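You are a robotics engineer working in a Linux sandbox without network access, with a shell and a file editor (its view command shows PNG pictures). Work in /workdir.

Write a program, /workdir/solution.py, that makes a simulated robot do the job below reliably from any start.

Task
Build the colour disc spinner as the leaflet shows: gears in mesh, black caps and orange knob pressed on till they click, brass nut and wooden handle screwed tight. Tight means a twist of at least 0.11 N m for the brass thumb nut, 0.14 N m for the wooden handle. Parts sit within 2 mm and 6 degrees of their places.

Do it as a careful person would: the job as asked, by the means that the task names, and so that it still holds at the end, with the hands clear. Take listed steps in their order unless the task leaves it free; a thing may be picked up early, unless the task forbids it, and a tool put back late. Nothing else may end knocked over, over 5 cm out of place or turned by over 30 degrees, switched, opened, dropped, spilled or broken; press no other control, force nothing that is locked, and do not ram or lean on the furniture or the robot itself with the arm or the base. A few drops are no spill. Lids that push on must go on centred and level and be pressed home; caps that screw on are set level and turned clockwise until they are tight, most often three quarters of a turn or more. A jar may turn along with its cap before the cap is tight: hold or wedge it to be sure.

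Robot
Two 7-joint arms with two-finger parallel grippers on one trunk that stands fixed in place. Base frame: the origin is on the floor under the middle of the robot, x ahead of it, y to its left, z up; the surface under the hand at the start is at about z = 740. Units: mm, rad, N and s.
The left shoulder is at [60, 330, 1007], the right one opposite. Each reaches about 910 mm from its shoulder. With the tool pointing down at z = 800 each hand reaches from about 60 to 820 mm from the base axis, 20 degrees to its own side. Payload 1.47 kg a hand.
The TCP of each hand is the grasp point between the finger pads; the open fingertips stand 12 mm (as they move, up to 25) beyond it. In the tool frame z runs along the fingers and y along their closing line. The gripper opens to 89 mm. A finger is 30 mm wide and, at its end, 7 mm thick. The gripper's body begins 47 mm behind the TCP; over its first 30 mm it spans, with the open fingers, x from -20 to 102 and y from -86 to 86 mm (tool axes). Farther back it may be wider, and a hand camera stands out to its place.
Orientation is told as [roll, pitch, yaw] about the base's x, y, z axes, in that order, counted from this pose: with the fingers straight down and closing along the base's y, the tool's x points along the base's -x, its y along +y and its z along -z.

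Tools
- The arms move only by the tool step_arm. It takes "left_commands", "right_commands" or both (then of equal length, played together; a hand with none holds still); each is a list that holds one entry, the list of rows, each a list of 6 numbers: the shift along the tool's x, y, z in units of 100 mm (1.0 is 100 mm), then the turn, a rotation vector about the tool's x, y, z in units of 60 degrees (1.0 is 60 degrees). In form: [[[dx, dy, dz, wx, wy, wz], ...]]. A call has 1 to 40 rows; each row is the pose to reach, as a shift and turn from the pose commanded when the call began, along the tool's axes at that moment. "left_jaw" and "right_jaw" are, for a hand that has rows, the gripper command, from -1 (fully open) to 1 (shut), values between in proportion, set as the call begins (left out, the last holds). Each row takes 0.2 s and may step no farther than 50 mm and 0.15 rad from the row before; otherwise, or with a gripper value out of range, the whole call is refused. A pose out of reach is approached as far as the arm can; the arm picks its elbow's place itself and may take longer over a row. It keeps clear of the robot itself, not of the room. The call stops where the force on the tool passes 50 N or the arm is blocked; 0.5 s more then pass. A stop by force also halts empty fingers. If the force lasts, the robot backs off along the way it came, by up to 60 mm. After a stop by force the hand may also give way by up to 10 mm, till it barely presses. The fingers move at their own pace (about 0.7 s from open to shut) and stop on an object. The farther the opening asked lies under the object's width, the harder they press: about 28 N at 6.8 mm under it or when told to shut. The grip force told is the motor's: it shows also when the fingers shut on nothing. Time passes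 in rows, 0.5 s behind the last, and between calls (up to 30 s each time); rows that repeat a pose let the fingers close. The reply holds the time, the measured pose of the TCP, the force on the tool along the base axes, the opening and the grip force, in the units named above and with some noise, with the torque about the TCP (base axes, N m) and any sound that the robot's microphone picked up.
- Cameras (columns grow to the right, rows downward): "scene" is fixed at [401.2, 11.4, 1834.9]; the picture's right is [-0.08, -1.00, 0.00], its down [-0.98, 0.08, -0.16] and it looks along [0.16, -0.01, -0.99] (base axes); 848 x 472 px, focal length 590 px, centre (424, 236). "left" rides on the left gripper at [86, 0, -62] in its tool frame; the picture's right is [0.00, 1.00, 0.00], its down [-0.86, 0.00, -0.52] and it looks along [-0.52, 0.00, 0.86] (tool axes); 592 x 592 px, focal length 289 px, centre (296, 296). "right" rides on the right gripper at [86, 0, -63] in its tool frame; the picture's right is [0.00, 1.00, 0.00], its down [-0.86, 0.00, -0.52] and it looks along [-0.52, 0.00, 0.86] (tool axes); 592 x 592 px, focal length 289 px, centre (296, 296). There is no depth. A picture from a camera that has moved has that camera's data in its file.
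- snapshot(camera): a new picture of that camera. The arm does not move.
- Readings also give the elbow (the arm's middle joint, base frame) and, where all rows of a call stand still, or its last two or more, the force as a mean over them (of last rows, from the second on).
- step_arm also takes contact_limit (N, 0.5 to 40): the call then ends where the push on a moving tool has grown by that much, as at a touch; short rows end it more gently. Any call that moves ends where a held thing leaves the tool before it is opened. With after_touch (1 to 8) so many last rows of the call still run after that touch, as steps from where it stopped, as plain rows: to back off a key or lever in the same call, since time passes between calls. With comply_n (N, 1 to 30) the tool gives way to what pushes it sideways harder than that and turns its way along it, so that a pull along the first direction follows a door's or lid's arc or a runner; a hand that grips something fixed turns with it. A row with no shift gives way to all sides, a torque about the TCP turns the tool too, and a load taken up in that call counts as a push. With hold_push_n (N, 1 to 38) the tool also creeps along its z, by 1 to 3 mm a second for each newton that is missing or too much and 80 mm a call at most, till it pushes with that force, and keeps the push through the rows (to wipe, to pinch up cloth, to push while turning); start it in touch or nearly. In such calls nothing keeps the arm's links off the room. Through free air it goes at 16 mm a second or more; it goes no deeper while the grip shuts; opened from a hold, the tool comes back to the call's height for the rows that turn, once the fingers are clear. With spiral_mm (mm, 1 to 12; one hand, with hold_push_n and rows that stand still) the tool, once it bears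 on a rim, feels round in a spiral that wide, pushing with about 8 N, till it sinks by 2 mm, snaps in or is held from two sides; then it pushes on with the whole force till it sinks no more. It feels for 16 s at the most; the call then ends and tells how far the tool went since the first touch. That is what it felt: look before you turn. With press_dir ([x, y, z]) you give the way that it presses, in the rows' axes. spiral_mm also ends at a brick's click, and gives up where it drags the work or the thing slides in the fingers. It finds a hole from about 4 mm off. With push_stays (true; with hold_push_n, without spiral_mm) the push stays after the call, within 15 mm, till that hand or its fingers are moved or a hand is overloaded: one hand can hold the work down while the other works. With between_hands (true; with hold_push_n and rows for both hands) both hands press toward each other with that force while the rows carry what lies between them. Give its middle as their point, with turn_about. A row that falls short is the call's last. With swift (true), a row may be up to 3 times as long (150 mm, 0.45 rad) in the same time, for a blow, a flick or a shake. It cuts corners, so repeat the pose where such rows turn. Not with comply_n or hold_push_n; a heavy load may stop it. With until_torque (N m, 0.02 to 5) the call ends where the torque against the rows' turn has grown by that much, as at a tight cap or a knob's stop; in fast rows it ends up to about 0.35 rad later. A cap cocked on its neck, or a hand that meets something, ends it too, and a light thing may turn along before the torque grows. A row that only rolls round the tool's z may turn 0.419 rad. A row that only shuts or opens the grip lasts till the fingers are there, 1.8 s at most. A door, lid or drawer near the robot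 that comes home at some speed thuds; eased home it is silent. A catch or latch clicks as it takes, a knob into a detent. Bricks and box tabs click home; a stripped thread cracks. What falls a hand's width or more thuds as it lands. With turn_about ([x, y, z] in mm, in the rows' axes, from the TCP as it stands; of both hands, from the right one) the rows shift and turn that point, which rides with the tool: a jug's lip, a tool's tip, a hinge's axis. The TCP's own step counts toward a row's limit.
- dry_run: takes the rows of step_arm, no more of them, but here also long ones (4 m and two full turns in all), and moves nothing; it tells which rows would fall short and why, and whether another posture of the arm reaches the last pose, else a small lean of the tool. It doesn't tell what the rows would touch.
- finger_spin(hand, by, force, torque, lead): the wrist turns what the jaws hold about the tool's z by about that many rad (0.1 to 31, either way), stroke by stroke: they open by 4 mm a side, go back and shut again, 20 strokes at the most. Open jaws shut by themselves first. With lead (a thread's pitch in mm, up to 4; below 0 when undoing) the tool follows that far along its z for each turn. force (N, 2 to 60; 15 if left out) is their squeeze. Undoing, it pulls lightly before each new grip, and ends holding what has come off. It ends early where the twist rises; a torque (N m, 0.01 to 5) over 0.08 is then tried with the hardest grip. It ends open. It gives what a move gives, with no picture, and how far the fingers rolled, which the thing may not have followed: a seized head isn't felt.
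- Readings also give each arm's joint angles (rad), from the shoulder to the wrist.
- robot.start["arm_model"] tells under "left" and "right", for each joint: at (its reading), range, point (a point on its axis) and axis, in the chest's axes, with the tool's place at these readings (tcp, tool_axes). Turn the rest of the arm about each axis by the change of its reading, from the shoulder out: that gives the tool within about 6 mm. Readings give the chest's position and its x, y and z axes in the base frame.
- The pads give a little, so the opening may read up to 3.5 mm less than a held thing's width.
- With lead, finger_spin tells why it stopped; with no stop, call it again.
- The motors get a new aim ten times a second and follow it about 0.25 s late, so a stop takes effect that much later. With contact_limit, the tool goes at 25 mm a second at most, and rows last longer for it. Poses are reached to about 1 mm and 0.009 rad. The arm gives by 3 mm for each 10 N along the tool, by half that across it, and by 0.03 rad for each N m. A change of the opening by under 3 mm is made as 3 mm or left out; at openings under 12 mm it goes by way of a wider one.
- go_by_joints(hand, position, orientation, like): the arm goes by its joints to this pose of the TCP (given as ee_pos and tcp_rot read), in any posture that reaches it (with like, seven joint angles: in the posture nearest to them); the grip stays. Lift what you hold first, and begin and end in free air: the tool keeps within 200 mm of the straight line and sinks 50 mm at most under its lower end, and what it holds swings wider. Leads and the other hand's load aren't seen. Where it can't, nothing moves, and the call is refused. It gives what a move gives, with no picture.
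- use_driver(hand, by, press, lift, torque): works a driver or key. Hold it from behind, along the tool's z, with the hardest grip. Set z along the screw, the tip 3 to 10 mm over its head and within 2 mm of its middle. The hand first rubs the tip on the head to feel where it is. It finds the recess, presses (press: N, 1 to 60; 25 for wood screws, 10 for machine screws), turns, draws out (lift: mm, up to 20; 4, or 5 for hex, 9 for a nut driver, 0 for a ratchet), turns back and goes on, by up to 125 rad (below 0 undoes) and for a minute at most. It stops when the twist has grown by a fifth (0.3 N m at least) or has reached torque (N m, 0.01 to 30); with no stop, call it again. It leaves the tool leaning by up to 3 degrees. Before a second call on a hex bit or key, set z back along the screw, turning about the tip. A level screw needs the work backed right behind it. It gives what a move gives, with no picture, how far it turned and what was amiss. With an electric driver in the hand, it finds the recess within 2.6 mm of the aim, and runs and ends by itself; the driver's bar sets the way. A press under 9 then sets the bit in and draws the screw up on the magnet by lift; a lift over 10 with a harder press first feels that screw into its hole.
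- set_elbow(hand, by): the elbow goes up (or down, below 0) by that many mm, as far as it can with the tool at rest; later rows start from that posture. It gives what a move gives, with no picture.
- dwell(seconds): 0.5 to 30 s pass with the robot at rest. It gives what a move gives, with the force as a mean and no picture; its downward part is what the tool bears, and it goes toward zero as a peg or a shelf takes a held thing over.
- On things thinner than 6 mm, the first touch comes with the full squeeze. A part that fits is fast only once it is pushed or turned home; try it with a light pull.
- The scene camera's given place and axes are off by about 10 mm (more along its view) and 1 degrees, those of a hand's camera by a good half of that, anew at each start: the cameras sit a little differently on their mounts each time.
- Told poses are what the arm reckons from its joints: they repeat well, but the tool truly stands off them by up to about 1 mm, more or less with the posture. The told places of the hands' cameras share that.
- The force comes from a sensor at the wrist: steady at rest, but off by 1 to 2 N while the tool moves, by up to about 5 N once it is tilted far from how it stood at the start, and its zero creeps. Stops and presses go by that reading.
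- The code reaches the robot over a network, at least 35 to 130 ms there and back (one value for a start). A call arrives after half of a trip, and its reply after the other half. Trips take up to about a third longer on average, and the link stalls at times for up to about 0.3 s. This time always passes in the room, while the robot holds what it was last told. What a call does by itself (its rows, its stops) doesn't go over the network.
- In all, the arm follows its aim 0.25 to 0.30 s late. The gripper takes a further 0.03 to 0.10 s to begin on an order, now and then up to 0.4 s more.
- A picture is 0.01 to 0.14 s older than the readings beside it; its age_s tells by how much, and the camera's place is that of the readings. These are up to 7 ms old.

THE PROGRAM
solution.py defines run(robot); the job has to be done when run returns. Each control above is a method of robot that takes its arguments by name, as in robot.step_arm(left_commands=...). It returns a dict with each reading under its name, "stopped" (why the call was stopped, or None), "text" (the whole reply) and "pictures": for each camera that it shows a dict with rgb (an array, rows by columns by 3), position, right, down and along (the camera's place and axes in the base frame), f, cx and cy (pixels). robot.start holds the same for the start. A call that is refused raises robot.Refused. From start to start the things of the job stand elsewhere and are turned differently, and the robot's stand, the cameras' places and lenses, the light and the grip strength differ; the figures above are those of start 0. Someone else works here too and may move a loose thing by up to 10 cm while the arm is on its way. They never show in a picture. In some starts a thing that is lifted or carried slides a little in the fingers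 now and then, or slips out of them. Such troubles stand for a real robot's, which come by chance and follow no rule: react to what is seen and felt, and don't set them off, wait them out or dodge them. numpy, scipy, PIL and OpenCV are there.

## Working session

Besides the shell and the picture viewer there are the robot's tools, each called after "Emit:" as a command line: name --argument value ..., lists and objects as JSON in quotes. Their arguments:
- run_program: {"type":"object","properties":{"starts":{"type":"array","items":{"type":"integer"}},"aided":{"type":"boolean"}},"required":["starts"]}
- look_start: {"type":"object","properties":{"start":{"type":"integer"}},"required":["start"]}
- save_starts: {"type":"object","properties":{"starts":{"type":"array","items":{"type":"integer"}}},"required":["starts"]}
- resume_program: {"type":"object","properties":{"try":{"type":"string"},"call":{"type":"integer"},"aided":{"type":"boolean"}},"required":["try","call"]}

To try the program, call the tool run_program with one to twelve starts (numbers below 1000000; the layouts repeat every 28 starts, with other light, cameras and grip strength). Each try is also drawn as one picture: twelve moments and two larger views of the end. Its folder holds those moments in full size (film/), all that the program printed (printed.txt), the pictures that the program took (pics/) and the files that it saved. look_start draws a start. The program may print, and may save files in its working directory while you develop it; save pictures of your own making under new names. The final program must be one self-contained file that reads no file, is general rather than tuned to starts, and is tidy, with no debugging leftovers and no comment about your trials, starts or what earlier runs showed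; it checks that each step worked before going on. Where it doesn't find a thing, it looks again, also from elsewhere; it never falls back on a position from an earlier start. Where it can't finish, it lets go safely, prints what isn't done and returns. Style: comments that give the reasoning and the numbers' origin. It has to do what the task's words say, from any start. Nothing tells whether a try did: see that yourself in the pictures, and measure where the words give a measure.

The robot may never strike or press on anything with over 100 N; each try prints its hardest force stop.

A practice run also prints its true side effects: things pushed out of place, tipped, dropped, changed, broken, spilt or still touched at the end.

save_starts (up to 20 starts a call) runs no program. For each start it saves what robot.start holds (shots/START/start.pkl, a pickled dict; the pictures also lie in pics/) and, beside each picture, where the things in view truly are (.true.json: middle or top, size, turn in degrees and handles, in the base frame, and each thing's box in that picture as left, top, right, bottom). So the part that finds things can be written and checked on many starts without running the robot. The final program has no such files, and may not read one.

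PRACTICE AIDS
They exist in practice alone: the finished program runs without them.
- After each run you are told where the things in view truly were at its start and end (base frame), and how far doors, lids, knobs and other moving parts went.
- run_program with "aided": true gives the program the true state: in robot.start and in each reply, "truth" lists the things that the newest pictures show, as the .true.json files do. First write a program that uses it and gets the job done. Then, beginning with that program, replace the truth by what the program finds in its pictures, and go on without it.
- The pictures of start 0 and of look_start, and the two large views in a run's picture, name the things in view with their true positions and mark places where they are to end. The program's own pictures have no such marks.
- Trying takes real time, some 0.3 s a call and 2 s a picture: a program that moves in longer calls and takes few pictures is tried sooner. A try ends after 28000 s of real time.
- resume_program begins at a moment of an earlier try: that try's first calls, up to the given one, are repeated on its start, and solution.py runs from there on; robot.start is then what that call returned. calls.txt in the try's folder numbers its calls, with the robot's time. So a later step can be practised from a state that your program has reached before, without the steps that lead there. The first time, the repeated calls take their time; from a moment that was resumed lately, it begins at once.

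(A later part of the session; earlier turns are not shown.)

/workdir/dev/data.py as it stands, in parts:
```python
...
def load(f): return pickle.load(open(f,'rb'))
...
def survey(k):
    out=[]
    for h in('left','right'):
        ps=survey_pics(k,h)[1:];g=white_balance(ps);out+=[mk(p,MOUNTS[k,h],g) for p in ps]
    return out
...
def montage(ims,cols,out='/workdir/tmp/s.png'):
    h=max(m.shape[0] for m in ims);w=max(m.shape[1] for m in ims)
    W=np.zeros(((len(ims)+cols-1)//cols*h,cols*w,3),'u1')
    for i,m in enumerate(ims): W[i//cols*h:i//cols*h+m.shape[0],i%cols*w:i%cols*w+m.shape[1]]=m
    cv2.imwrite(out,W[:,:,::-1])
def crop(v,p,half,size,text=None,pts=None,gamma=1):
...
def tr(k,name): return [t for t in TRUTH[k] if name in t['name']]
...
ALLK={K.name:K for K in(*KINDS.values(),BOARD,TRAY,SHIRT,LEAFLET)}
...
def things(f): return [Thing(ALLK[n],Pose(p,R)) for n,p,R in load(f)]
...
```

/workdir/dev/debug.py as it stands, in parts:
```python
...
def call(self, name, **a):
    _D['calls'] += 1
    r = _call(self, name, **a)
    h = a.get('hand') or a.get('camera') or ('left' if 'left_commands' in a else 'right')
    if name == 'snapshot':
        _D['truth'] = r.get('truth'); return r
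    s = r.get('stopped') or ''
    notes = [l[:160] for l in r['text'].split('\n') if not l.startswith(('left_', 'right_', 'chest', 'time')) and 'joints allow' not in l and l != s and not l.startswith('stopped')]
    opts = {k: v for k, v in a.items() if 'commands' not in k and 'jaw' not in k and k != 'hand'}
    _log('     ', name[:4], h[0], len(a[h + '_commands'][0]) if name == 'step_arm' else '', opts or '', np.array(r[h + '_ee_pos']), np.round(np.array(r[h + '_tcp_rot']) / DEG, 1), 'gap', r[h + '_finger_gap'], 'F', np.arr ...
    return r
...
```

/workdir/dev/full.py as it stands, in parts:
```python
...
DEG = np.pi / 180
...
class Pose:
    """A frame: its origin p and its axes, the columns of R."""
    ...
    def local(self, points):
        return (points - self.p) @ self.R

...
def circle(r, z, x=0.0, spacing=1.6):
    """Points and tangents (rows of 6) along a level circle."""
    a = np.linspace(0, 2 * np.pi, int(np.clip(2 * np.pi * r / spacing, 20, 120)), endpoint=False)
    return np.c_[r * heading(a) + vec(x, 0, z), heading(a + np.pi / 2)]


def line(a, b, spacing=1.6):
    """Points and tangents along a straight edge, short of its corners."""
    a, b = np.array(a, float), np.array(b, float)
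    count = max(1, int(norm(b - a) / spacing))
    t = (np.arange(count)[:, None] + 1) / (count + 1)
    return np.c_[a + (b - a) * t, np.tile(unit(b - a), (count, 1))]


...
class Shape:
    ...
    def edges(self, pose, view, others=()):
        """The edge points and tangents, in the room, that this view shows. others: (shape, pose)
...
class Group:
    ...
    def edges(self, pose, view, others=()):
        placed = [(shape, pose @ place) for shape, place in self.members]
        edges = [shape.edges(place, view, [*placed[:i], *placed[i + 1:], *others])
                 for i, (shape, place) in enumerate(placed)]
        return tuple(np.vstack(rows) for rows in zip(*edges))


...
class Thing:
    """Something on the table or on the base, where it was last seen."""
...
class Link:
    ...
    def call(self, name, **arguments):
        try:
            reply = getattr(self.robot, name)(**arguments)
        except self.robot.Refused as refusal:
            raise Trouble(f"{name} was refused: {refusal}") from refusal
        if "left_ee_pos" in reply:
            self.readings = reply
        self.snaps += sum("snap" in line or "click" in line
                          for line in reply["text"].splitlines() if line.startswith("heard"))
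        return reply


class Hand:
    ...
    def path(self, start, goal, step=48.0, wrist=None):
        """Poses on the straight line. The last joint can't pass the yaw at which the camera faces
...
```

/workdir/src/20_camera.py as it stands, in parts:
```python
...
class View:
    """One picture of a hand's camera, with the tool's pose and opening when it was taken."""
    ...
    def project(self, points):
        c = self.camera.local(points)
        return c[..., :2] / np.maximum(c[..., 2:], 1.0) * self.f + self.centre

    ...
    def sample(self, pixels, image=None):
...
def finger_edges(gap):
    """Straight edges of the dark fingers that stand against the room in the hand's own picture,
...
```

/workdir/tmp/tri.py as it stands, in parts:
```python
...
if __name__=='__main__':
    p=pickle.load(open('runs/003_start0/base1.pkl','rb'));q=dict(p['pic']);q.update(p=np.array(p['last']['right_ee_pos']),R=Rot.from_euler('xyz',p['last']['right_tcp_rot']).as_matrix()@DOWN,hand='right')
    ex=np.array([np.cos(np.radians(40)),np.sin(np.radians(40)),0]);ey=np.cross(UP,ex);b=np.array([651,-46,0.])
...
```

View /workdir/runs/016_start14/film.png

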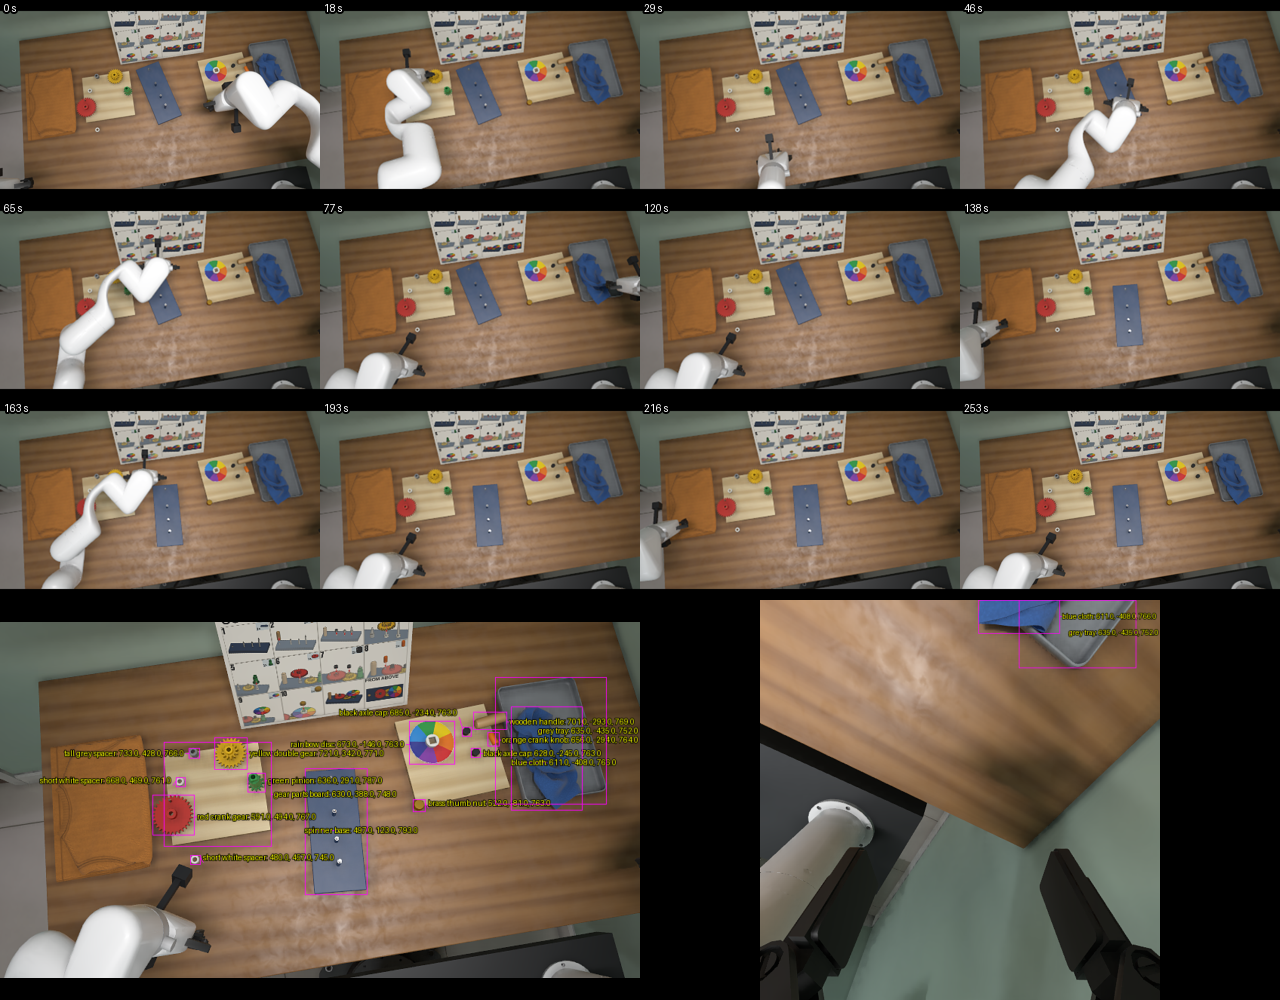

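```bash
cd /workdir; sed -i "s/'joints allow' not in l and/'joints allow' not in l and 'stops so far' not in l and/" dev/debug.py; awk '/take_base/{f=1} f' runs/016_start1/log.txt | cut -c1-200 | head -130
```

```text
[  53.4 #44] take_base 
[  85.8 #45]       step r 8  [ 330.  -450.8 1001. ] [   0.2   -0.3 -149.9] gap 23.6 F [0.  0.  0.2] j7 -0.57  
[  90.1 #46]       step l 18  [573.3  57.5 843.5] [ -0.1  -0.3 118.8] gap 84.8 F [-0.1 -0.2 -0.4] j7 -0.02  
[  90.1 #47]       view 18 take_base
[  90.1 #47]       basefit [569.87  54.76 739.39] -151.63 s=0.70
[  91.2 #48]       step l 1  [573.   56.2 834.8] [ -0.2   0.1 118.3] gap 84.8 F [-0.6 -0.3 -0.1] j7 -0.01  
[  93.7 #49]       step l 9 {'contact_limit': 5} [572.3  56.1 798.8] [ -0.2   0.2 118.3] gap 84.8 F [-0.2 -0.4  0. ] j7 0.01  
[  95.3 #50]       step l 1  [573.8  57.  799. ] [  0.2   0.3 118.4] gap 73.2 F [2.2 0.9 0.1] j7 0.00  
[  96.9 #51]       step l 5  [572.9  56.6 834.2] [  0.2   0.  118.3] gap 73.2 F [-0.1 -0.3 -6.8] j7 -0.02  
[ 102.0 #52]       step l 22  [370.   -2.6 830.4] [-0.1  0.   0.2] gap 73.2 F [ 0.1 -0.2 -6.9] j7 -1.52  
[ 105.7 #53]       step l 16 {'contact_limit': 3} [370.6  -3.7 799.1] [ 0.1  0.  -0.3] gap 73.2 F [ 0.1 -0.7 -5.6] j7 -1.52 TOUCH 
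[ 106.7 #54]       step l 1  [370.7  -3.7 799.2] [ 0.1  0.  -0.3] gap 86.8 F [-0.2 -0.1 -0.1] j7 -1.52  
[ 108.6 #55]       step l 6  [370.3  -3.6 877.9] [ 0.1  0.  -0.3] gap 86.8 F [-0.2  0.  -0.6] j7 -1.57  
[ 108.6 #56]       view 19 carry_base
[ 108.6 #56]       basefit [370.79   0.06 739.42] 89.76 s=0.70
[ 108.6 #56]   -> carry_base base [370.79   0.06 750.42] tilt 0 az 83 yaw 89.8 s=0.81| true d=[  0.79   0.06 -42.58] tilt 0 yaw 90.0 foot 740.0 cpu 0.4
[ 108.6 #56] attempt =========== wooden handle on the stud
[ 108.6 #56] inspect wooden handle [ 558.28 -262.09  768.43] tilt 90 az 116 yaw 26.0 s=0.48
[ 114.7 #57]       step l 26  [331.6 433.6 994.3] [  0.2   0.3 144.4] gap 86.8 F [-0.2 -0.3 -0.2] j7 -0.15  
[ 115.7 #58]       step l 2  [ 330.2  449.8 1000.4] [ -0.1  -0.2 150. ] gap 86.8 F [ 0.3 -0.7 -0.3] j7 -0.10  
[ 121.2 #59]       step r 24  [ 550.3 -245.4  845.9] [ -0.1   0.  -64. ] gap 88.8 F [ 0.  -0.2  0.6] j7 -2.03  
[ 121.2 #60]       view 20 inspect
[ 127.3 #61]       step r 26  [ 563.4 -272.7  845.9] [ -0.1   0.  149.9] gap 88.8 F [0.  0.  0.5] j7 0.21  
[ 129.3 #62]       step r 7  [ 566.4 -278.4  846.2] [ -0.1   0.  116.4] gap 88.8 F [-0.3  0.1  0.6] j7 0.72  
[ 129.3 #63]       view 21 inspect
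[ 129.3 #63]   -> inspect wooden handle [ 558.69 -261.37  769.01] tilt 90 az 116 yaw 26.4 s=0.56| true d=[-0.31  0.63  0.01] tilt 90 yaw -154.0 foot 756.0 cpu 0.6
[ 129.3 #63] take right [ 547.02 -237.76  786.9 ] off-vertical 20 grip [-53.75   0.    38.73] slant [ 0.94  0.   -0.34] lean -70 cost 11.0 gap 40
[ 137.0 #64]       step r 26  [ 550.5 -246.1  834.4] [  9.2 -13.8 -98.2] gap 40.0 F [-0.3  0.1  0.5] j7 -1.17  
[ 139.1 #65]       step r 7  [ 546.8 -237.1  832.1] [  0.1 -20.2 -63.6] gap 40.0 F [0.  0.1 0.1] j7 -1.59  
[ 139.1 #66]       view 22 take
[ 139.1 #66]       hoverfit [ 0.16 -0.35  0.2 ] s=0.52 weakest 0.28
[ 140.2 #67]       step r 1  [ 547.3 -238.1  821.9] [  0.1 -20.2 -63.7] gap 40.0 F [-0.4  0.1  0.2] j7 -1.60  
[ 142.7 #68]       step r 9 {'contact_limit': 5} [ 547.1 -238.3  786.7] [  0.1 -20.2 -63.6] gap 40.0 F [-0.4  0.1  0.6] j7 -1.61  
[ 143.9 #69]       step r 1  [ 547.1 -238.2  786.7] [  0.1 -20.2 -63.6] gap 26.0 F [-0.5  0.1  0.5] j7 -1.61  
[ 145.6 #70]       step r 5  [ 547.5 -238.4  831.8] [ -0.2 -20.3 -63.5] gap 26.0 F [-0.1  0.2  0.2] j7 -1.59  
[ 145.6 #70] stage 
[ 151.1 #71]       step r 24  [ 373.5 -277.   833.6] [ -0.2  70.  -80.2] gap 26.0 F [-0.4 -0.5 -0.1] j7 -3.00  
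[ 154.7 #72]       step r 16 {'contact_limit': 3} [ 373.3 -277.   803.9] [ -0.1  70.  -80.2] gap 26.0 F [-0.1  0.   1. ] j7 -3.06 TOUCH 
[ 155.8 #73]       step r 1  [ 373.2 -277.   803.9] [ -0.2  70.  -80.2] gap 39.6 F [-0.3 -0.1  0.2] j7 -3.06  
[ 157.2 #74]       step r 4  [ 372.9 -277.8  858.3] [ -0.1  69.9 -80.2] gap 39.6 F [-0.2  0.   0.5] j7 -2.94  
[ 157.2 #74] inspect wooden handle [ 370.22 -259.45  777.69] tilt 0 az -12 yaw -80.1 s=0.56
[ 160.9 #75]       step r 15  [ 377.4 -241.3  854.6] [   0.4    0.  -112.2] gap 88.8 F [-0.2 -0.2  0.4] j7 -1.71  
[ 160.9 #76]       view 23 inspect
[ 165.9 #77]       step r 21  [ 384.3 -271.9  855.3] [  0.    0.  137.7] gap 88.8 F [ 0.  -0.2  0.2] j7 0.02  
[ 165.9 #78]       view 24 inspect
[ 165.9 #78]   -> inspect wooden handle [ 369.68 -259.01  777.76] tilt 0 az 110 yaw 0.0 s=0.46| true d=[-0.32 -0.01  0.76] tilt 0 yaw -171.0 foot 740.0 cpu 0.5
[ 165.9 #78] take right [ 369.62 -258.83  809.63] off-vertical 0 grip [ 0.    0.   69.37] slant [ 0.  0. -1.] lean None cost -0.9 gap 40
[ 171.5 #79]       step r 7  [ 369.3 -259.   855. ] [  0.    0.1 105. ] gap 40.0 F [-0.4  0.   0.4] j7 0.61  
[ 171.5 #80]       view 25 take
[ 171.5 #80]       hoverfit [-0.28  0.07 -0.02] s=0.43 weakest 0.25
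[ 172.8 #81]       step r 1  [ 369.  -258.7  845.2] [  0.    0.4 105.1] gap 40.0 F [-0.6  0.1  0.5] j7 0.61  
[ 175.2 #82]       step r 9 {'contact_limit': 5} [ 369.4 -258.5  809.5] [  0.    0.5 105. ] gap 40.0 F [-0.5 -0.3  0.8] j7 0.60  
[ 176.5 #83]       step r 1  [ 369.3 -258.6  809.6] [  0.    0.5 105. ] gap 25.6 F [-0.5 -0.3  0.7] j7 0.60  
[ 178.1 #84]       step r 5  [ 369.7 -258.7  854.7] [ -0.1   0.5 105. ] gap 25.6 F [-0.5 -0.1  0.1] j7 0.61  
[ 178.1 #84] aim_at yaw 216 grip [ 0.25  0.   69.35] [0. 0.] 180.0 pin [ 370.29 -121.94  774.42]
[ 184.2 #85]       step r 27  [ 359.4 -130.   857.7] [   0.1    0.  -144.1] gap 25.6 F [-0.5 -0.1  0.3] j7 -0.89  
[ 184.2 #86]       view 26 aim_at
[ 184.2 #86]       gripfit [-0.22 -0.12 69.38] [0.5  0.07] s=0.57
[ 184.2 #86]       gripfit [-0.55 -0.09 70.07] [-0.06  0.06] s=0.54
[ 184.2 #86]       gripfit [ 1.54 -0.17 67.19] [-4.6   0.14] s=0.56
[ 184.2 #86]       gripfit [-1.62 -0.14 71.05] [5.25 0.1 ] s=0.47
[ 184.2 #86]       basefit [369.54  -0.49 739.7 ] 89.79 s=0.76
[ 184.2 #86]   -> aim_at grip [-0.22 -0.12 69.38] [0.5  0.07] -179.8 pin [ 369.09 -122.49  774.7 ] base yaw 89.79 cpu 0.2
[ 185.3 #87]       step r 1  [ 369.2 -122.7  857.5] [   0.1    0.4 -144.1] gap 25.6 F [-0.3 -0.3  0. ] j7 -0.88  
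[ 186.3 #88]       step r 2  [ 368.9 -122.6  847. ] [   0.1    0.4 -144.1] gap 25.6 F [-0.5  0.1  0.3] j7 -0.89  
[ 186.3 #88] slide_on to 762.0
[ 188.4 #89]       step r 8 {'contact_limit': 3} [ 368.6 -122.6  835.6] [   0.1    0.4 -144.1] gap 25.6 F [-0.4  0.2  0.8] j7 -0.89 TOUCH 
[ 188.4 #89]   -> slide_on underside [ 368.82 -122.46  766.22] above 4.2 cpu 0.0
[ 249.2 #90]       fing r  {'by': 28, 'force': 15, 'torque': 0.2, 'lead': 1.25} [ 368.  -122.   834.9] [   0.4    0.5 -164.7] gap 38.4 F [-0.5 -0.2  0.7] j7 -0.34  ['fingers rolled: 9.774', 'strokes: 
[ 291.5 #91]       fing r  {'by': 28, 'force': 15, 'torque': 0.2, 'lead': 1.25} [ 367.3 -121.6  833.4] [  0.1   0.6 103. ] gap 38.4 F [-0.4 -0.4  0.7] j7 1.30 the twist at the wrist rose to the torque
[ 293.0 #92]       step r 4  [ 367.6 -121.6  886.2] [  0.1   0.6 103.1] gap 38.4 F [-0.6 -0.4  0.3] j7 1.33  
[ 293.0 #92] confirm 
[ 293.0 #93]       view 27 confirm
[ 293.0 #93]       basefit [368.3    0.47 740.15] 89.44 s=0.84
[ 293.0 #93]   -> refit_mounted wooden handle d=[-0.01  0.06  0.04] yaw -144.3->-144.3 s=0.57 | true d=[ 0.11  0.48 -0.35] tilt 0 yaw -54.0 foot 762.0 cpu 0.0
[ 293.0 #93] attempt =========== tall grey spacer on the first axle
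[ 293.0 #93] inspect tall grey spacer [537.76 328.4  765.83] tilt 0 az -103 yaw -0.0 s=0.69
[ 298.0 #94]       step r 20  [ 330.  -450.2 1000.8] [   0.     0.  -149.9] gap 38.4 F [-0.7 -0.2  0.2] j7 -1.20  
[ 301.5 #95]       step l 14  [544.5 317.1 822.8] [  0.1  -0.1 124.7] gap 86.8 F [-0.1 -0.3 -0.7] j7 -0.23  
[ 301.5 #96]       view 28 inspect
[ 306.6 #97]       step l 21  [546.  339.6 824.4] [  -0.3    0.1 -125.1] gap 86.8 F [-0.5 -0.2 -0.6] j7 1.49  
[ 306.6 #98]       view 29 inspect
[ 306.6 #98]   -> inspect tall grey spacer [538.03 328.32 766.06] tilt 0 az -115 yaw 0.0 s=0.56| true d=[0.03 0.32 0.06] tilt 0 yaw 180.0 foot 756.0 cpu 0.5
[ 306.6 #98] take left [537.99 328.23 783.88] off-vertical 0 grip [ 0.    0.   27.82] slant [ 0.  0. -1.] lean None cost 1.0 gap 34
[ 309.9 #99]       step l 2  [538.  328.5 828.3] [  -0.1    0.3 -120.1] gap 33.5 F [-0.3 -0.4 -0.7] j7 1.59  
[ 309.9 #100]       view 30 take
[ 309.9 #100]       hoverfit [ 0.21 -0.29 -0.05] s=0.63 weakest 0.61
[ 310.9 #101]       step l 1  [538.7 327.6 819.1] [  -0.1    0.3 -120.1] gap 33.5 F [ 0.4 -0.6 -0.8] j7 1.61  
[ 313.4 #102]       step l 9 {'contact_limit': 5} [538.3 327.9 784.2] [  -0.2    0.3 -120.1] gap 33.5 F [-0.1 -0.5 -0.5] j7 1.65  
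[ 314.5 #103]       step l 1  [538.4 328.  784.1] [  -0.1    0.3 -120.1] gap 20.0 F [-0.2 -0.4 -0.6] j7 1.65  
[ 316.1 #104]       step l 5  [538.7 327.4 829.3] [  -0.1    0.3 -120.1] gap 20.0 F [-0.1 -1.  -0.4] j7 1.59  
[ 316.1 #104] aim_at yaw 132 grip [-0.12  0.   28.04] [0. 0.] 180.0 pin [367.96 -34.52 812.65]
[ 321.7 #105]       step l 24  [361.1 -27.5 854.7] [ -0.2   0.3 131.9] gap 20.0 F [-0.1 -0.7 -0.4] j7 0.67  
[ 321.7 #106]       view 31 aim_at
[ 321.7 #106]       gripfit [-0.72 -0.01 28.39] [ 0.05 -0.  ] s=0.63
[ 321.7 #106]       gripfit [-1.59  0.02 29.44] [-0.54 -0.01] s=0.74
[ 321.7 #106]       gripfit [-1.92  0.03 29.93] [-1.32 -0.03] s=0.72
[ 321.7 #106]       gripfit [-1.74  0.03 28.93] [ 2.98 -0.02] s=0.49
[ 321.7 #106]       basefit [368.81   0.06 739.72] 89.35 s=0.67
[ 321.7 #106]   -> aim_at grip [-1.59  0.02 29.44] [-0.54 -0.01] -180.0 pin [368.41 -34.93 812.22] base yaw 89.35 cpu 0.2
[ 322.8 #107]       step l 1  [370.3 -36.4 853.7] [  0.3  -0.8 132.4] gap 20.0 F [-0.4 -0.6 -0.7] j7 0.66  
[ 323.9 #108]       step l 2  [369.7 -36.4 844.3] [ -0.2  -0.7 131.9] gap 20.0 F [-0.4 -0.7 -0.5] j7 0.67  
[ 323.9 #108] slide_on to 762.0
[ 326.0 #109]       step l 22 {'contact_limit': 3} [369.9 -36.1 830.9] [ -0.2  -0.7 131.9] gap 20.0 F [-0.1 -0.9 -0.2] j7 0.68 TOUCH 
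[ 329.4 #110]       step l 14 {'hold_push_n': 4} [370.4 -37.  830.8] [ -0.2  -0.5 131.9] gap 20.0 F [ 0.4 -1.   3.2] j7 0.68  
[ 330.4 #111]       step l 17 {'contact_limit': 3} [370.4 -37.  830.9] [ -0.2  -0.7 131.9] gap 20.0 F [ 0.  -0.7 -0.3] j7 0.68 TOUCH 
[ 333.9 #112]       step l 14 {'hold_push_n': 4} [370.3 -37.4 830.8] [ -0.2  -0.5 131.9] gap 20.0 F [-1.1 -1.   4.9] j7 0.68  
[ 335.0 #113]       step l 17 {'contact_limit': 3} [370.3 -37.4 830.8] [ -0.3  -0.7 131.9] gap 20.0 F [-0.5 -0.3 -0.2] j7 0.68 TOUCH 
[ 338.5 #114]       step l 14 {'hold_push_n': 4} [370.3 -37.5 830.8] [ -0.2  -0.5 131.9] gap 20.0 F [-0.9 -0.6  4.5] j7 0.68  
[ 339.6 #115]       step l 17 {'contact_limit': 3} [370.3 -37.5 830.8] [ -0.3  -0.7 131.9] gap 20.0 F [-0.3 -0.3 -0.4] j7 0.68 TOUCH 
[ 343.1 #116]       step l 14 {'hold_push_n': 4} [370.3 -37.3 830.8] [ -0.2  -0.5 131.9] gap 20.0 F [-0.8 -1.5  2.7] j7 0.67  
[ 344.1 #117]       step l 17 {'contact_limit': 3} [369.9 -36.6 830.9] [ -0.3  -0.7 131.9] gap 20.0 F [ 0.  -0.7 -0.7] j7 0.67 TOUCH 
[ 344.1 #117]   !! slide_on it catches 39 mm over its place
[ 345.6 #118]       step l 4  [369.9 -35.3 885.5] [ -0.2  -0.6 131.9] gap 20.0 F [-0.5 -0.5 -1. ] j7 0.62  
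[ 345.6 #118] aim_at yaw 132 grip [-1.59  0.02 29.44] [-0.54 -0.01] -180.0 pin [368.41 -34.93 812.22]
[ 346.7 #119]       step l 2  [363.1 -28.6 855.9] [  0.2  -0.6 131.9] gap 20.0 F [-0.1 -0.5 -1. ] j7 0.65  
[ 346.7 #120]       view 32 aim_at
[ 346.7 #120]       gripfit [-1.93  0.03 29.72] [-0.48 -0.01] s=0.74
[ 346.7 #120]       gripfit [-1.93  0.03 29.72] [-0.48 -0.01] s=0.74
[ 346.7 #120]       gripfit [-2.13  0.03 29.59] [ 1.2 -0. ] s=0.62
[ 346.7 #120]       gripfit [-2.26  0.03 30.23] [-1.35 -0.04] s=0.67
[ 346.7 #120]       basefit [369.43   0.15 739.82] 89.28 s=0.65
[ 346.7 #120]   -> aim_at grip [-1.93  0.03 29.72] [-0.48 -0.01] -180.0 pin [368.99 -34.84 812.32] base yaw 89.28 cpu 0.2
[ 347.9 #121]       step l 1  [370.5 -36.4 855.9] [  0.3  -0.6 132. ] gap 20.0 F [-0.3 -0.6 -0.8] j7 0.64  
[ 348.9 #122]       step l 2  [370.1 -36.8 844.2] [  0.2  -0.6 131.9] gap 20.0 F [-0.4 -0.5 -0.9] j7 0.65  
[ 348.9 #122] slide_on to 762.0
[ 351.1 #123]       step l 22 {'contact_limit': 3} [370.6 -36.6 831. ] [  0.2  -0.6 131.9] gap 20.0 F [-0.4 -0.3 -0.3] j7 0.66 TOUCH 
[ 354.6 #124]       step l 14 {'hold_push_n': 4} [370.8 -37.  831. ] [  0.2  -0.6 131.9] gap 20.0 F [-1.   1.9  4.2] j7 0.66  
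[ 355.7 #125]       step l 17 {'contact_limit': 3} [370.8 -37.  831. ] [  0.2  -0.6 131.9] gap 20.0 F [-0.2  0.1 -0.4] j7 0.66 TOUCH 
[ 359.2 #126]       step l 14 {'hold_push_n': 4} [370.4 -37.3 830.9] [  0.2  -0.5 132. ] gap 20.0 F [-1.8  1.3  3.9] j7 0.66  
```

```bash
cd /workdir; cat >> dev/data.py <<'EOF'
def vload(run,n):
    d=load(f'/workdir/runs/{run}/v{n:03d}.pkl'); d['rgb']=cv2.imdecode(d['png'],1); return d
def vw(run,n,mount=None):
    d=vload(run,n); v=View(d,Pose(d['p'],d['R']),d['gap'],mount or Pose(*d['mount']),d['gains']); v.raw=d['rgb']; v.d=d; v.truth=d['truth']; v.hand=d['hand']; v.ctx=d['ctx']
    v.things=[]
    for n_,p,R,m,pr in d['things']:
        t=Thing(ALLK[n_],Pose(p,R),1,pr); t.mounted=m; v.things.append(t)
    v.held=d['held'] and (ALLK[d['held'][0]],Pose(*d['held'][1:]))
    return v
def nviews(run): return len(glob.glob(f'/workdir/runs/{run}/v*.pkl'))
def runs(prefix): return sorted((os.path.basename(r) for r in glob.glob(f'/workdir/runs/{prefix}_start*')),key=lambda r:(r[:3],int(r.split('start')[1])))
def full(v,ts=None):
    m=v.raw.copy()
    for sh,P in ts if ts is not None else [(t.kind.shape,t.pose) for t in v.things]+([(v.held[0].shape,v.tool@v.held[1])] if v.held else []):
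        if (v.camera.local(P.p))[2]<20: continue
        for q in v.project(sh.edges(P,v)[0]): cv2.circle(m,(int(round(q[0])),int(round(q[1]))),0,(255,0,255),-1)
    return m
EOF
cat > tmp/a.py <<'EOF'
from data import *
ims=[]
for r,n in(('016_start1',31),('016_start1',26)):
    v=vw(r,n);K,G=v.held;P=v.tool@G
    ims+=[crop(v,P@K.middle,60,480,r),crop(v,P@K.middle,60,480,r,[(K.shape.edges(P,v)[0],(255,0,255)),(finger_edges(v.gap)[0]@v.tool.R.T+v.tool.p,(0,255,0))])]
montage(ims,2)
EOF
dev/py tmp/a.py; grep -h "mount [lr]" runs/016_start{1,3}/log.txt; grep -h -A12 "^\[.*aim_at yaw" runs/016_start3/log.txt | grep -v step | cut -c1-200
```

```text
        mount left [ 3.36 -2.17  0.33] [0.12 0.04 0.06]
        mount right [  8.28  -2.65 -10.97] [ 0.64 -0.23  0.15] cpu 31.6
        mount left [-0.58 -6.53 -0.77] [-0.07 -0.65  0.17]
        mount right [ 5.09  2.97 -7.22] [ 0.12 -0.01  0.13] cpu 27.4
[ 178.9 #85] aim_at yaw 216 grip [ 0.23  0.   69.6 ] [0. 0.] 180.0 pin [ 368.47 -122.28  774.36]
[ 182.8 #87]       view 26 aim_at
[ 182.8 #87]       gripfit [ 0.92  0.24 69.55] [-0.36 -0.14] s=0.56
[ 182.8 #87]       gripfit [ 0.59  0.2  70.17] [-0.31 -0.13] s=0.56
[ 182.8 #87]       gripfit [-0.94  0.22 72.11] [ 4.55 -0.16] s=0.47
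[ 182.8 #87]       gripfit [ 0.81  0.3  70.54] [-4.07 -0.23] s=0.48
[ 182.8 #87]       basefit [368.83  -1.53 739.71] 89.33 s=0.75
[ 182.8 #87]   -> aim_at grip [ 0.92  0.24 69.55] [-0.36 -0.14] -179.7 pin [ 367.41 -123.52  774.71] base yaw 89.33 cpu 0.2
[ 184.9 #89] slide_on to 762.0
--
[ 283.1 #104] aim_at yaw 132 grip [ 0.13  0.   27.98] [0. 0.] 180.0 pin [366.65 -38.   812.44]
[ 288.6 #106]       view 31 aim_at
[ 288.6 #106]       gripfit [-0.13  0.02 27.66] [-0.94  0.  ] s=0.54
[ 288.6 #106]       gripfit [-2.1   0.06 29.19] [-0.29  0.01] s=0.71
[ 288.6 #106]       gripfit [-2.47  0.06 29.89] [-1.6   0.01] s=0.67
[ 288.6 #106]       gripfit [-2.17  0.05 28.55] [2.3  0.01] s=0.51
[ 288.6 #106]       basefit [367.81  -2.38 739.6 ] 88.65 s=0.64
[ 288.6 #106]   -> aim_at grip [-2.1   0.06 29.19] [-0.29  0.01] 180.0 pin [366.99 -37.37 812.1 ] base yaw 88.65 cpu 0.2
[ 290.6 #108] slide_on to 762.0
--
[ 312.7 #118] aim_at yaw 132 grip [-2.1   0.06 29.19] [-0.29  0.01] 180.0 pin [366.99 -37.37 812.1 ]
[ 313.8 #120]       view 32 aim_at
[ 313.8 #120]       gripfit [-2.4   0.09 29.53] [-0.48  0.02] s=0.74
[ 313.8 #120]       gripfit [-2.9   0.12 30.04] [-0.57  0.02] s=0.74
[ 313.8 #120]       gripfit [-2.72  0.1  30.07] [-1.41  0.01] s=0.70
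[ 313.8 #120]       gripfit [-2.33  0.08 28.87] [1.69 0.01] s=0.58
[ 313.8 #120]       basefit [368.45  -2.8  739.64] 88.89 s=0.64
[ 313.8 #120]   -> aim_at grip [-2.9   0.12 30.04] [-0.57  0.02] 180.0 pin [367.77 -37.79 812.14] base yaw 88.89 cpu 0.1
[ 315.9 #122] slide_on to 762.0
--
[ 337.4 #132] aim_at yaw 132 grip [-2.9   0.12 30.04] [-0.57  0.02] 180.0 pin [367.77 -37.79 812.14]
[ 338.6 #134]       view 33 aim_at
[ 338.6 #134]       gripfit [-2.88  0.15 29.98] [-0.48  0.03] s=0.75
[ 338.6 #134]       gripfit [-2.37  0.12 29.45] [-0.36  0.04] s=0.75
[ 338.6 #134]       gripfit [-2.28  0.12 28.83] [1.52 0.03] s=0.61
[ 338.6 #134]       gripfit [-3.28  0.14 30.71] [-1.77 -0.02] s=0.61
[ 338.6 #134]       basefit [368.61  -2.92 739.59] 88.84 s=0.63
[ 338.6 #134]   -> aim_at grip [-2.88  0.15 29.98] [-0.48  0.03] 179.9 pin [367.9  -37.92 812.09] base yaw 88.84 cpu 0.2
[ 340.6 #136] slide_on to 762.0
--
[ 387.1 #158] aim_at yaw 108 grip [ 0.09  0.   27.03] [0. 0.] 180.0 pin [369.47  24.67 812.08]
[ 389.9 #159]   !! aim_at the left hand was stopped on its way: stopped in row 10 (left hand): the held thing left the tool; the commanded pose is now the measured one
[ 390.9 #160] inspect short white spacer [575.74 265.09 760.5 ] tilt 0 az -76 yaw -0.0 s=0.59
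[ 393.8 #162]       view 38 inspect
[ 398.7 #164]       view 39 inspect
[ 398.7 #164]   -> inspect short white spacer [576.66 264.89 761.22] tilt 0 az -89 yaw -0.0 s=0.47| true d=[0.66 0.89 0.22] tilt 0 yaw 50.0 foot 756.0 cpu 0.4
[ 398.7 #164] take left [576.66 264.87 783.04] off-vertical 0 grip [ 0.    0.   26.82] slant [ 0.  0. -1.] lean None cost 3.5 gap 34
[ 404.3 #166]       view 40 take
--
[ 410.5 #170] aim_at yaw 108 grip [ 0.    0.   26.98] [0. 0.] 180.0 pin [369.47  24.67 812.08]
[ 415.4 #172]       view 41 aim_at
[ 415.4 #172]       gripfit [-0.22 -0.   27.36] [-1.24 -0.  ] s=0.61
[ 415.4 #172]       gripfit [-1.7   0.04 28.91] [-0.86  0.  ] s=0.64
[ 415.4 #172]       gripfit [-0.33  0.   27.82] [-3.76  0.02] s=0.64
[ 415.4 #172]       gripfit [-4.23  0.05 31.  ] [4.12 0.01] s=0.50
[ 415.4 #172]       basefit [368.88  -3.36 739.37] 88.69 s=0.70
[ 415.4 #172]   -> aim_at grip [-1.7   0.04 28.91] [-0.86  0.  ] 180.0 pin [369.52  24.64 811.87] base yaw 88.69 cpu 0.4
[ 417.5 #174] slide_on to 762.0
```

View /workdir/tmp/s.png

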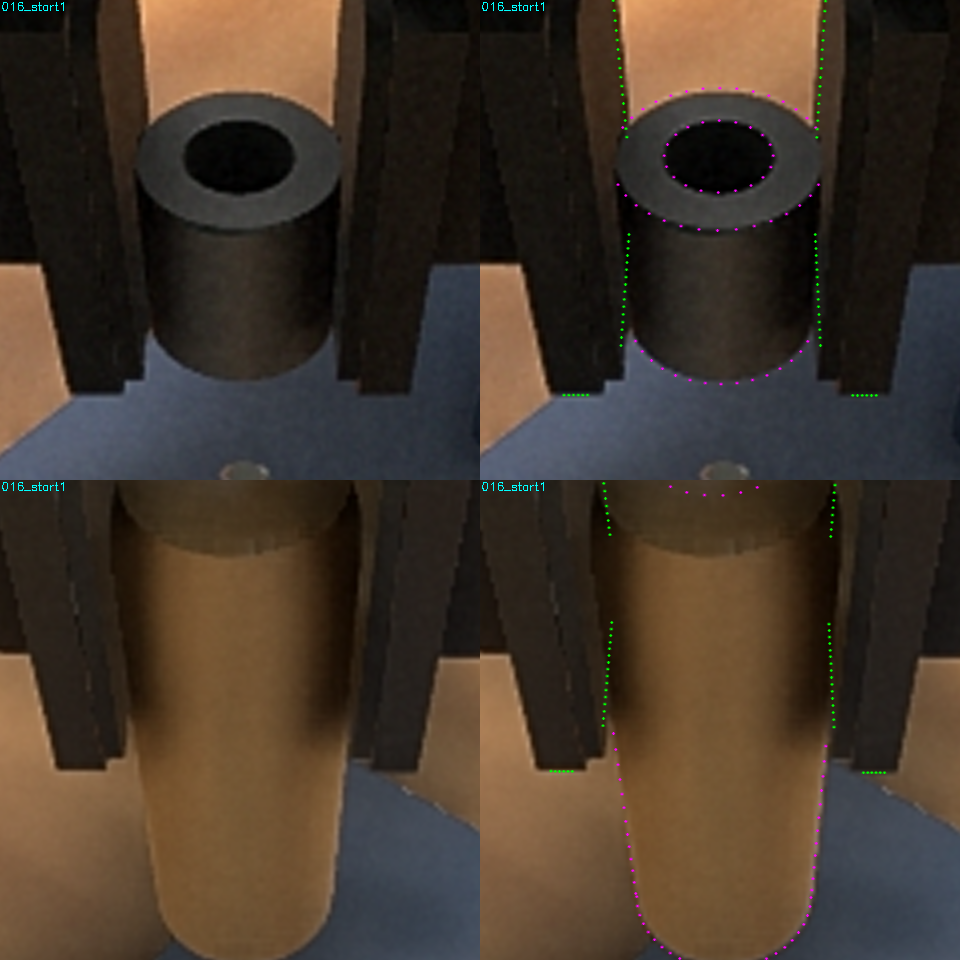

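```bash
cd /workdir; ls runs | tr '\n' ' '; for r in 009 010 011 012 013 014; do echo == $r; grep -h -i -E "^G |inhand|slid|  G" runs/${r}_start*/printed.txt | cut -c1-170 | head -24; done; cat > tmp/a.py <<'EOF'
from data import *
print([(k,tr(k,'tray')[0]['centre'][:2]) for k in range(28) if tr(k,'tray')])
ims=[]
for k in (14,24,10,0,5,16):
    V=survey(k); 
    x,y=np.meshgrid(np.arange(1100,100,-4.),np.arange(-300,-1100,-4.),indexing='ij');P=np.stack([x,y,740+0*x],-1)
    v=V[5+0]; best=None
    acc=np.zeros(P.shape);w=np.zeros(P.shape[:2])+1e-6
    for v in V[5:]:
        px=v.project(P);o=v.sample(px,v.open_pixels)*(v.camera.local(P)[...,2]>0);acc+=v.sample(px)*o[...,None];w+=o
    m=np.clip(acc/w[...,None],0,255).astype('u1').copy()
    for yy in range(-400,-1100,-100): cv2.putText(m,str(-yy//100),((-300-yy)//4-3,10),0,.35,(0,255,255));cv2.line(m,((-300-yy)//4,12),((-300-yy)//4,250),(0,255,255),1)
    cv2.putText(m,str(k),(3,240),0,.5,(255,0,0));ims.append(m)
montage(ims,6)
EOF
dev/py tmp/a.py
```

```text
003_start0 004_start0 004_start1 005_start0 006_start0 006_start1 006_start10 006_start11 006_start2 006_start3 006_start4 006_start5 006_start6 006_start7 006_start8 006_start9 007_start12 007_start13 007_start14 007_start15 007_start16 007_start17 007_start18 007_start19 007_start20 007_start21 007_start22 007_start23 008_start24 008_start25 008_start26 008_start27 009_start0 010_start0 011_start0 012_start0 013_start0 014_start0 015_start0 016_start1 016_start14 016_start3 == 009
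== 010
== 011
== 012
== 013
== 014
[(0, [685.0, -585.0]), (1, [635.0, -485.0]), (2, [685.0, -585.0]), (3, [635.0, -485.0]), (4, [685.0, -535.0]), (5, [635.0, -635.0]), (6, [686.0, -637.0]), (7, [685.0, -535.0]), (8, [635.0, -585.0]), (9, [685.0, -585.0]), (10, [685.0, -435.0]), (11, [685.0, -535.0]), (12, [635.0, -535.0]), (13, [685.0, -485.0]), (14, [635.0, -435.0]), (15, [685.0, -535.0]), (16, [685.0, -635.0]), (17, [685.0, -485.0]), (18, [685.0, -485.0]), (19, [635.0, -585.0]), (20, [635.0, -585.0]), (21, [635.0, -585.0]), (22, [635.0, -635.0]), (23, [735.0, -585.0]), (24, [685.0, -435.0]), (25, [685.0, -585.0]), (26, [685.0, -635.0]), (27, [635.0, -535.0])]
```

View /workdir/tmp/s.png

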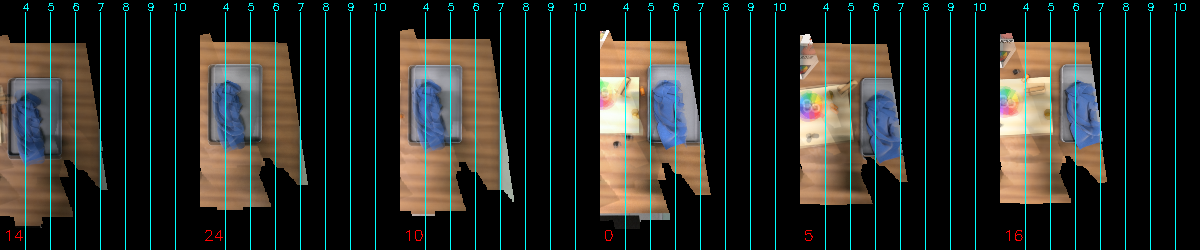

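```bash
cd /workdir; cat > tmp/a.py <<'EOF'
from data import *
ims=[]
for k in range(28):
    m=cv2.resize(cv2.imread(f'shots/{k}/pics/000_scene.png')[:,:,::-1],(318,177),interpolation=cv2.INTER_AREA).copy();cv2.putText(m,str(k),(3,14),0,.5,(255,0,0),2);ims.append(m)
montage(ims,4)
for k in range(28):
    s=load(f'shots/{k}/start.pkl');print(k,s['left_ee_pos'],np.round(np.array(s['left_tcp_rot'])/DEG),s['left_elbow'],'|',s['right_ee_pos'],np.round(np.array(s['right_tcp_rot'])/DEG),s['right_elbow'])
EOF
dev/py tmp/a.py; head -c 1500 runs/012_start0/printed.txt
```

```text
0 [448.3, 114.8, 1033.2] [0. 0. 0.] [79.0, 328.2, 1304.1] | [415.5, -203.5, 1086.1] [0. 0. 0.] [77.1, -455.0, 1276.9]
1 [411.4, 212.6, 1093.2] [ 0. -0.  0.] [86.9, 477.3, 1263.9] | [474.6, -132.0, 1055.8] [0. 0. 0.] [87.9, -314.9, 1303.0]
2 [429.6, 172.1, 1047.0] [0. 0. 0.] [46.1, 359.1, 1303.0] | [468.6, -302.7, 992.9] [0. 0. 0.] [73.0, -458.9, 1274.9]
3 [400.4, 232.4, 1066.8] [0. 0. 0.] [76.9, 501.0, 1250.0] | [454.4, -88.0, 992.4] [0. 0. 0.] [94.1, -308.1, 1301.9]
4 [442.2, 136.9, 1031.8] [0. 0. 0.] [67.8, 341.2, 1304.0] | [421.7, -190.8, 1067.5] [-0.  0. -0.] [81.9, -445.9, 1279.9]
5 [455.2, 82.3, 1016.3] [0. 0. 0.] [95.0, 306.9, 1302.2] | [386.5, -255.0, 1094.7] [ 0. -0.  0.] [50.9, -500.0, 1250.9]
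6 [445.8, 124.1, 1016.9] [0. 0. 0.] [74.9, 331.1, 1304.0] | [364.7, -284.6, 1095.1] [ 0. -0.  0.] [-4.1, -480.0, 1256.0]
7 [432.5, 165.2, 1058.0] [0. 0. 0.] [68.9, 389.8, 1299.1] | [436.6, -153.8, 1063.0] [ 0. -0.  0.] [95.0, -410.1, 1290.9]
8 [427.7, 176.4, 1065.2] [0. 0. 0.] [43.1, 360.9, 1303.0] | [427.4, -176.0, 1075.6] [0. 0. 0.] [87.9, -431.9, 1285.1]
9 [445.7, 124.7, 1022.7] [0. 0. 0.] [77.9, 339.0, 1304.2] | [417.5, -199.6, 1020.3] [-0.  0.  0.] [78.0, -458.0, 1275.1]
10 [296.0, 653.6, 1029.9] [ 0. -0.  0.] [24.8, 324.8, 1302.8] | [385.2, -73.9, 1090.2] [ 0.  0. -0.] [50.0, -335.9, 1304.0]
11 [335.4, 620.7, 1036.4] [-0.  0.  0.] [45.9, 308.0, 1303.1] | [448.8, -113.8, 1056.3] [0. 0. 0.] [78.0, -325.0, 1303.9]
12 [470.0, 253.6, 995.6] [0. 0. 0.] [99.9, 465.1, 1268.9] | [434.7, -159.9, 1073.6] [ 0. -0.  0.] [93.0, -415.0, 1290.0]
13 [377.7, 267.0, 1066.6] [ 0. -0.  0.] [-26.0, 405.1, 1281.9] | [433.0, -163.1, 1059.0] [0. 0. 0.] [92.9, -420.0, 1289.1]
14 [301.3, 649.6, 1094.4] [0. 0. 0.] [8.0, 343.0, 1300.0] | [457.8, -67.0, 1020.5] [0. 0. 0.] [102.9, -301.9, 1300.3]
15 [422.6, 189.6, 1084.4] [0. 0. 0.] [34.9, 366.1, 1301.0] | [438.7, -148.5, 1055.1] [ 0. -0.  0.] [97.0, -405.0, 1293.0]
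16 [438.1, 148.9, 1045.1] [0. 0. 0.] [58.9, 345.8, 1304.0] | [316.7, -637.6, 1045.4] [0. 0. 0.] [3.9, -347.0, 1299.0]
17 [411.3, 212.2, 1042.8] [0. 0. 0.] [82.0, 481.9, 1262.0] | [451.7, -104.2, 1034.7] [ 0. -0. -0.] [82.1, -316.9, 1304.1]
18 [331.8, 624.5, 1037.7] [0. 0. 0.] [50.1, 304.0, 1303.0] | [445.9, -124.0, 1031.5] [0. 0. 0.] [74.1, -333.1, 1304.1]
19 [441.6, 139.3, 1036.0] [0. 0. 0.] [66.0, 341.0, 1303.9] | [556.1, -232.9, 987.3] [0. 0. 0.] [190.8, -452.8, 1244.0]
20 [369.4, 129.4, 1077.5] [0. 0. 0.] [43.0, 403.1, 1294.9] | [454.7, -250.7, 1020.3] [0. 0. 0.] [112.0, -504.0, 1243.0]
21 [358.8, 156.9, 1093.8] [0. 0. 0.] [31.8, 424.8, 1288.1] | [396.1, -239.7, 1095.1] [ 0. -0.  0.] [59.9, -488.0, 1260.1]
22 [505.0, 98.7, 1045.5] [0. 0. 0.] [130.1, 303.1, 1295.0] | [429.4, -282.2, 1022.0] [0. 0. 0.] [91.1, -536.0, 1220.1]
23 [376.5, 575.4, 1093.1] [0. 0. 0.] [48.9, 303.9, 1303.1] | [422.5, -188.6, 1007.2] [0. 0. 0.] [83.0, -446.1, 1279.9]
24 [435.3, 253.7, 1020.1] [0. 0. 0.] [63.9, 463.1, 1272.7] | [485.7, -128.1, 1013.7] [ 0. -0.  0.] [100.8, -309.9, 1301.0]
25 [426.9, 178.9, 1069.1] [0. 0. 0.] [40.9, 361.8, 1302.0] | [414.4, -206.3, 1072.5] [ 0. -0.  0.] [75.0, -459.9, 1274.2]
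26 [387.1, 560.9, 1073.1] [-0.  0. -0.] [47.9, 302.0, 1303.1] | [555.6, -315.9, 1003.7] [ 0. -0.  0.] [162.0, -480.0, 1242.9]
27 [435.9, 155.4, 1072.1] [0. 0. 0.] [55.8, 349.1, 1304.1] | [447.1, -120.8, 1053.9] [ 0.  0. -0.] [76.1, -332.2, 1303.9]
    spinner base [371.0, 0.0, 793.0] 90.0 0 [740.0, 846.0]
    yellow double gear [758.0, 203.0, 771.0] -66.0 0 [756.0, 786.0]
    yellow double gear [758.0, 203.0, 771.0] -66.0 0 [756.0, 786.0]
grip: t=34.6 p=[757.3 203.6 802.4] rot=[0.   0.   0.17] gap=19.6 F=[ 0.1 -0.2  1.3] T=[ 0.01 -0.03  0.  ] j7=-3.023 ('', [])
    yellow double gear [756.0, 204.0, 868.0] -66.0 0 [853.0, 883.0]
A B [371.88   0.07] G [ 0.24 -0.07 46.5 ] 0.76 off [-0.6  -0.05] e0 [-0.84  0.36  2.  ] e1 [-0.64 -0.34 -5.2 ] 
B B [371.39   0.06] G [ 0.21 -0.08 46.59] 0.74 off [ 0.57 -0.17] e0 [-0.28 -0.34  1.31] e1 [ 0.22 -0.15 -5.69] 
C B [371.38   0.3 ] G [ 0.31 -0.07 46.47] 0.76 off [0.37 0.47] e0 [0.   0.72 1.73] e1 [-0.1   0.53 -0.17] [  0.2    0.22 -35.57] F=[-1.7 -0.4 -0.4] ('', [])
A B [371.85   0.36] G [ 1.01 -0.3  46.22] 0.7 off [ 0.57 -0.18] e0 [0.05 0.37 1.77] e1 [ 0.35  0.27 -0.03] [  0.31  -0.63 -26.23] F=[-3.8  0.3  0.4] ('', [])
B B [372.06   0.21] G [ 1.23 -0.34 46.08] 0.72 off [-0.23  0.55] e0 [0.14 0.07 1.51] e1 [ 0.09  0.29 -0.09] [  0.45  -0.09 -29.39] F=[-2.3 -2.3  0.1] ('', [])
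C B [372.32   0.37] G [ 1.54 -0.16 46.26] 0.72 off [-0.53  0.27] e0 [-0.5   0.71  1.92] e1 [-0.3   0.31 -5.08] 
A B [372.28   0.47] G [ 1.65 -0.11 46.17] 0.72 off [ 0.29 -0.53] e0 [-0.03  0.    1.81] e1 [ 0.07 -0.3  -5.19] 
B B [372.4    0.75] G [ 1.52 -0.1  46.32] 0.73 off [-0.51  0.32] e0 [-0.66  0.05  1.97] e1 [-0.16 -0.06 -4.93] 
C B [372.29   0.43] G [ 1.57 -0.08 46.25] 0.73 off [-0.57 -0.19] e0 [-0.53 -0.
```

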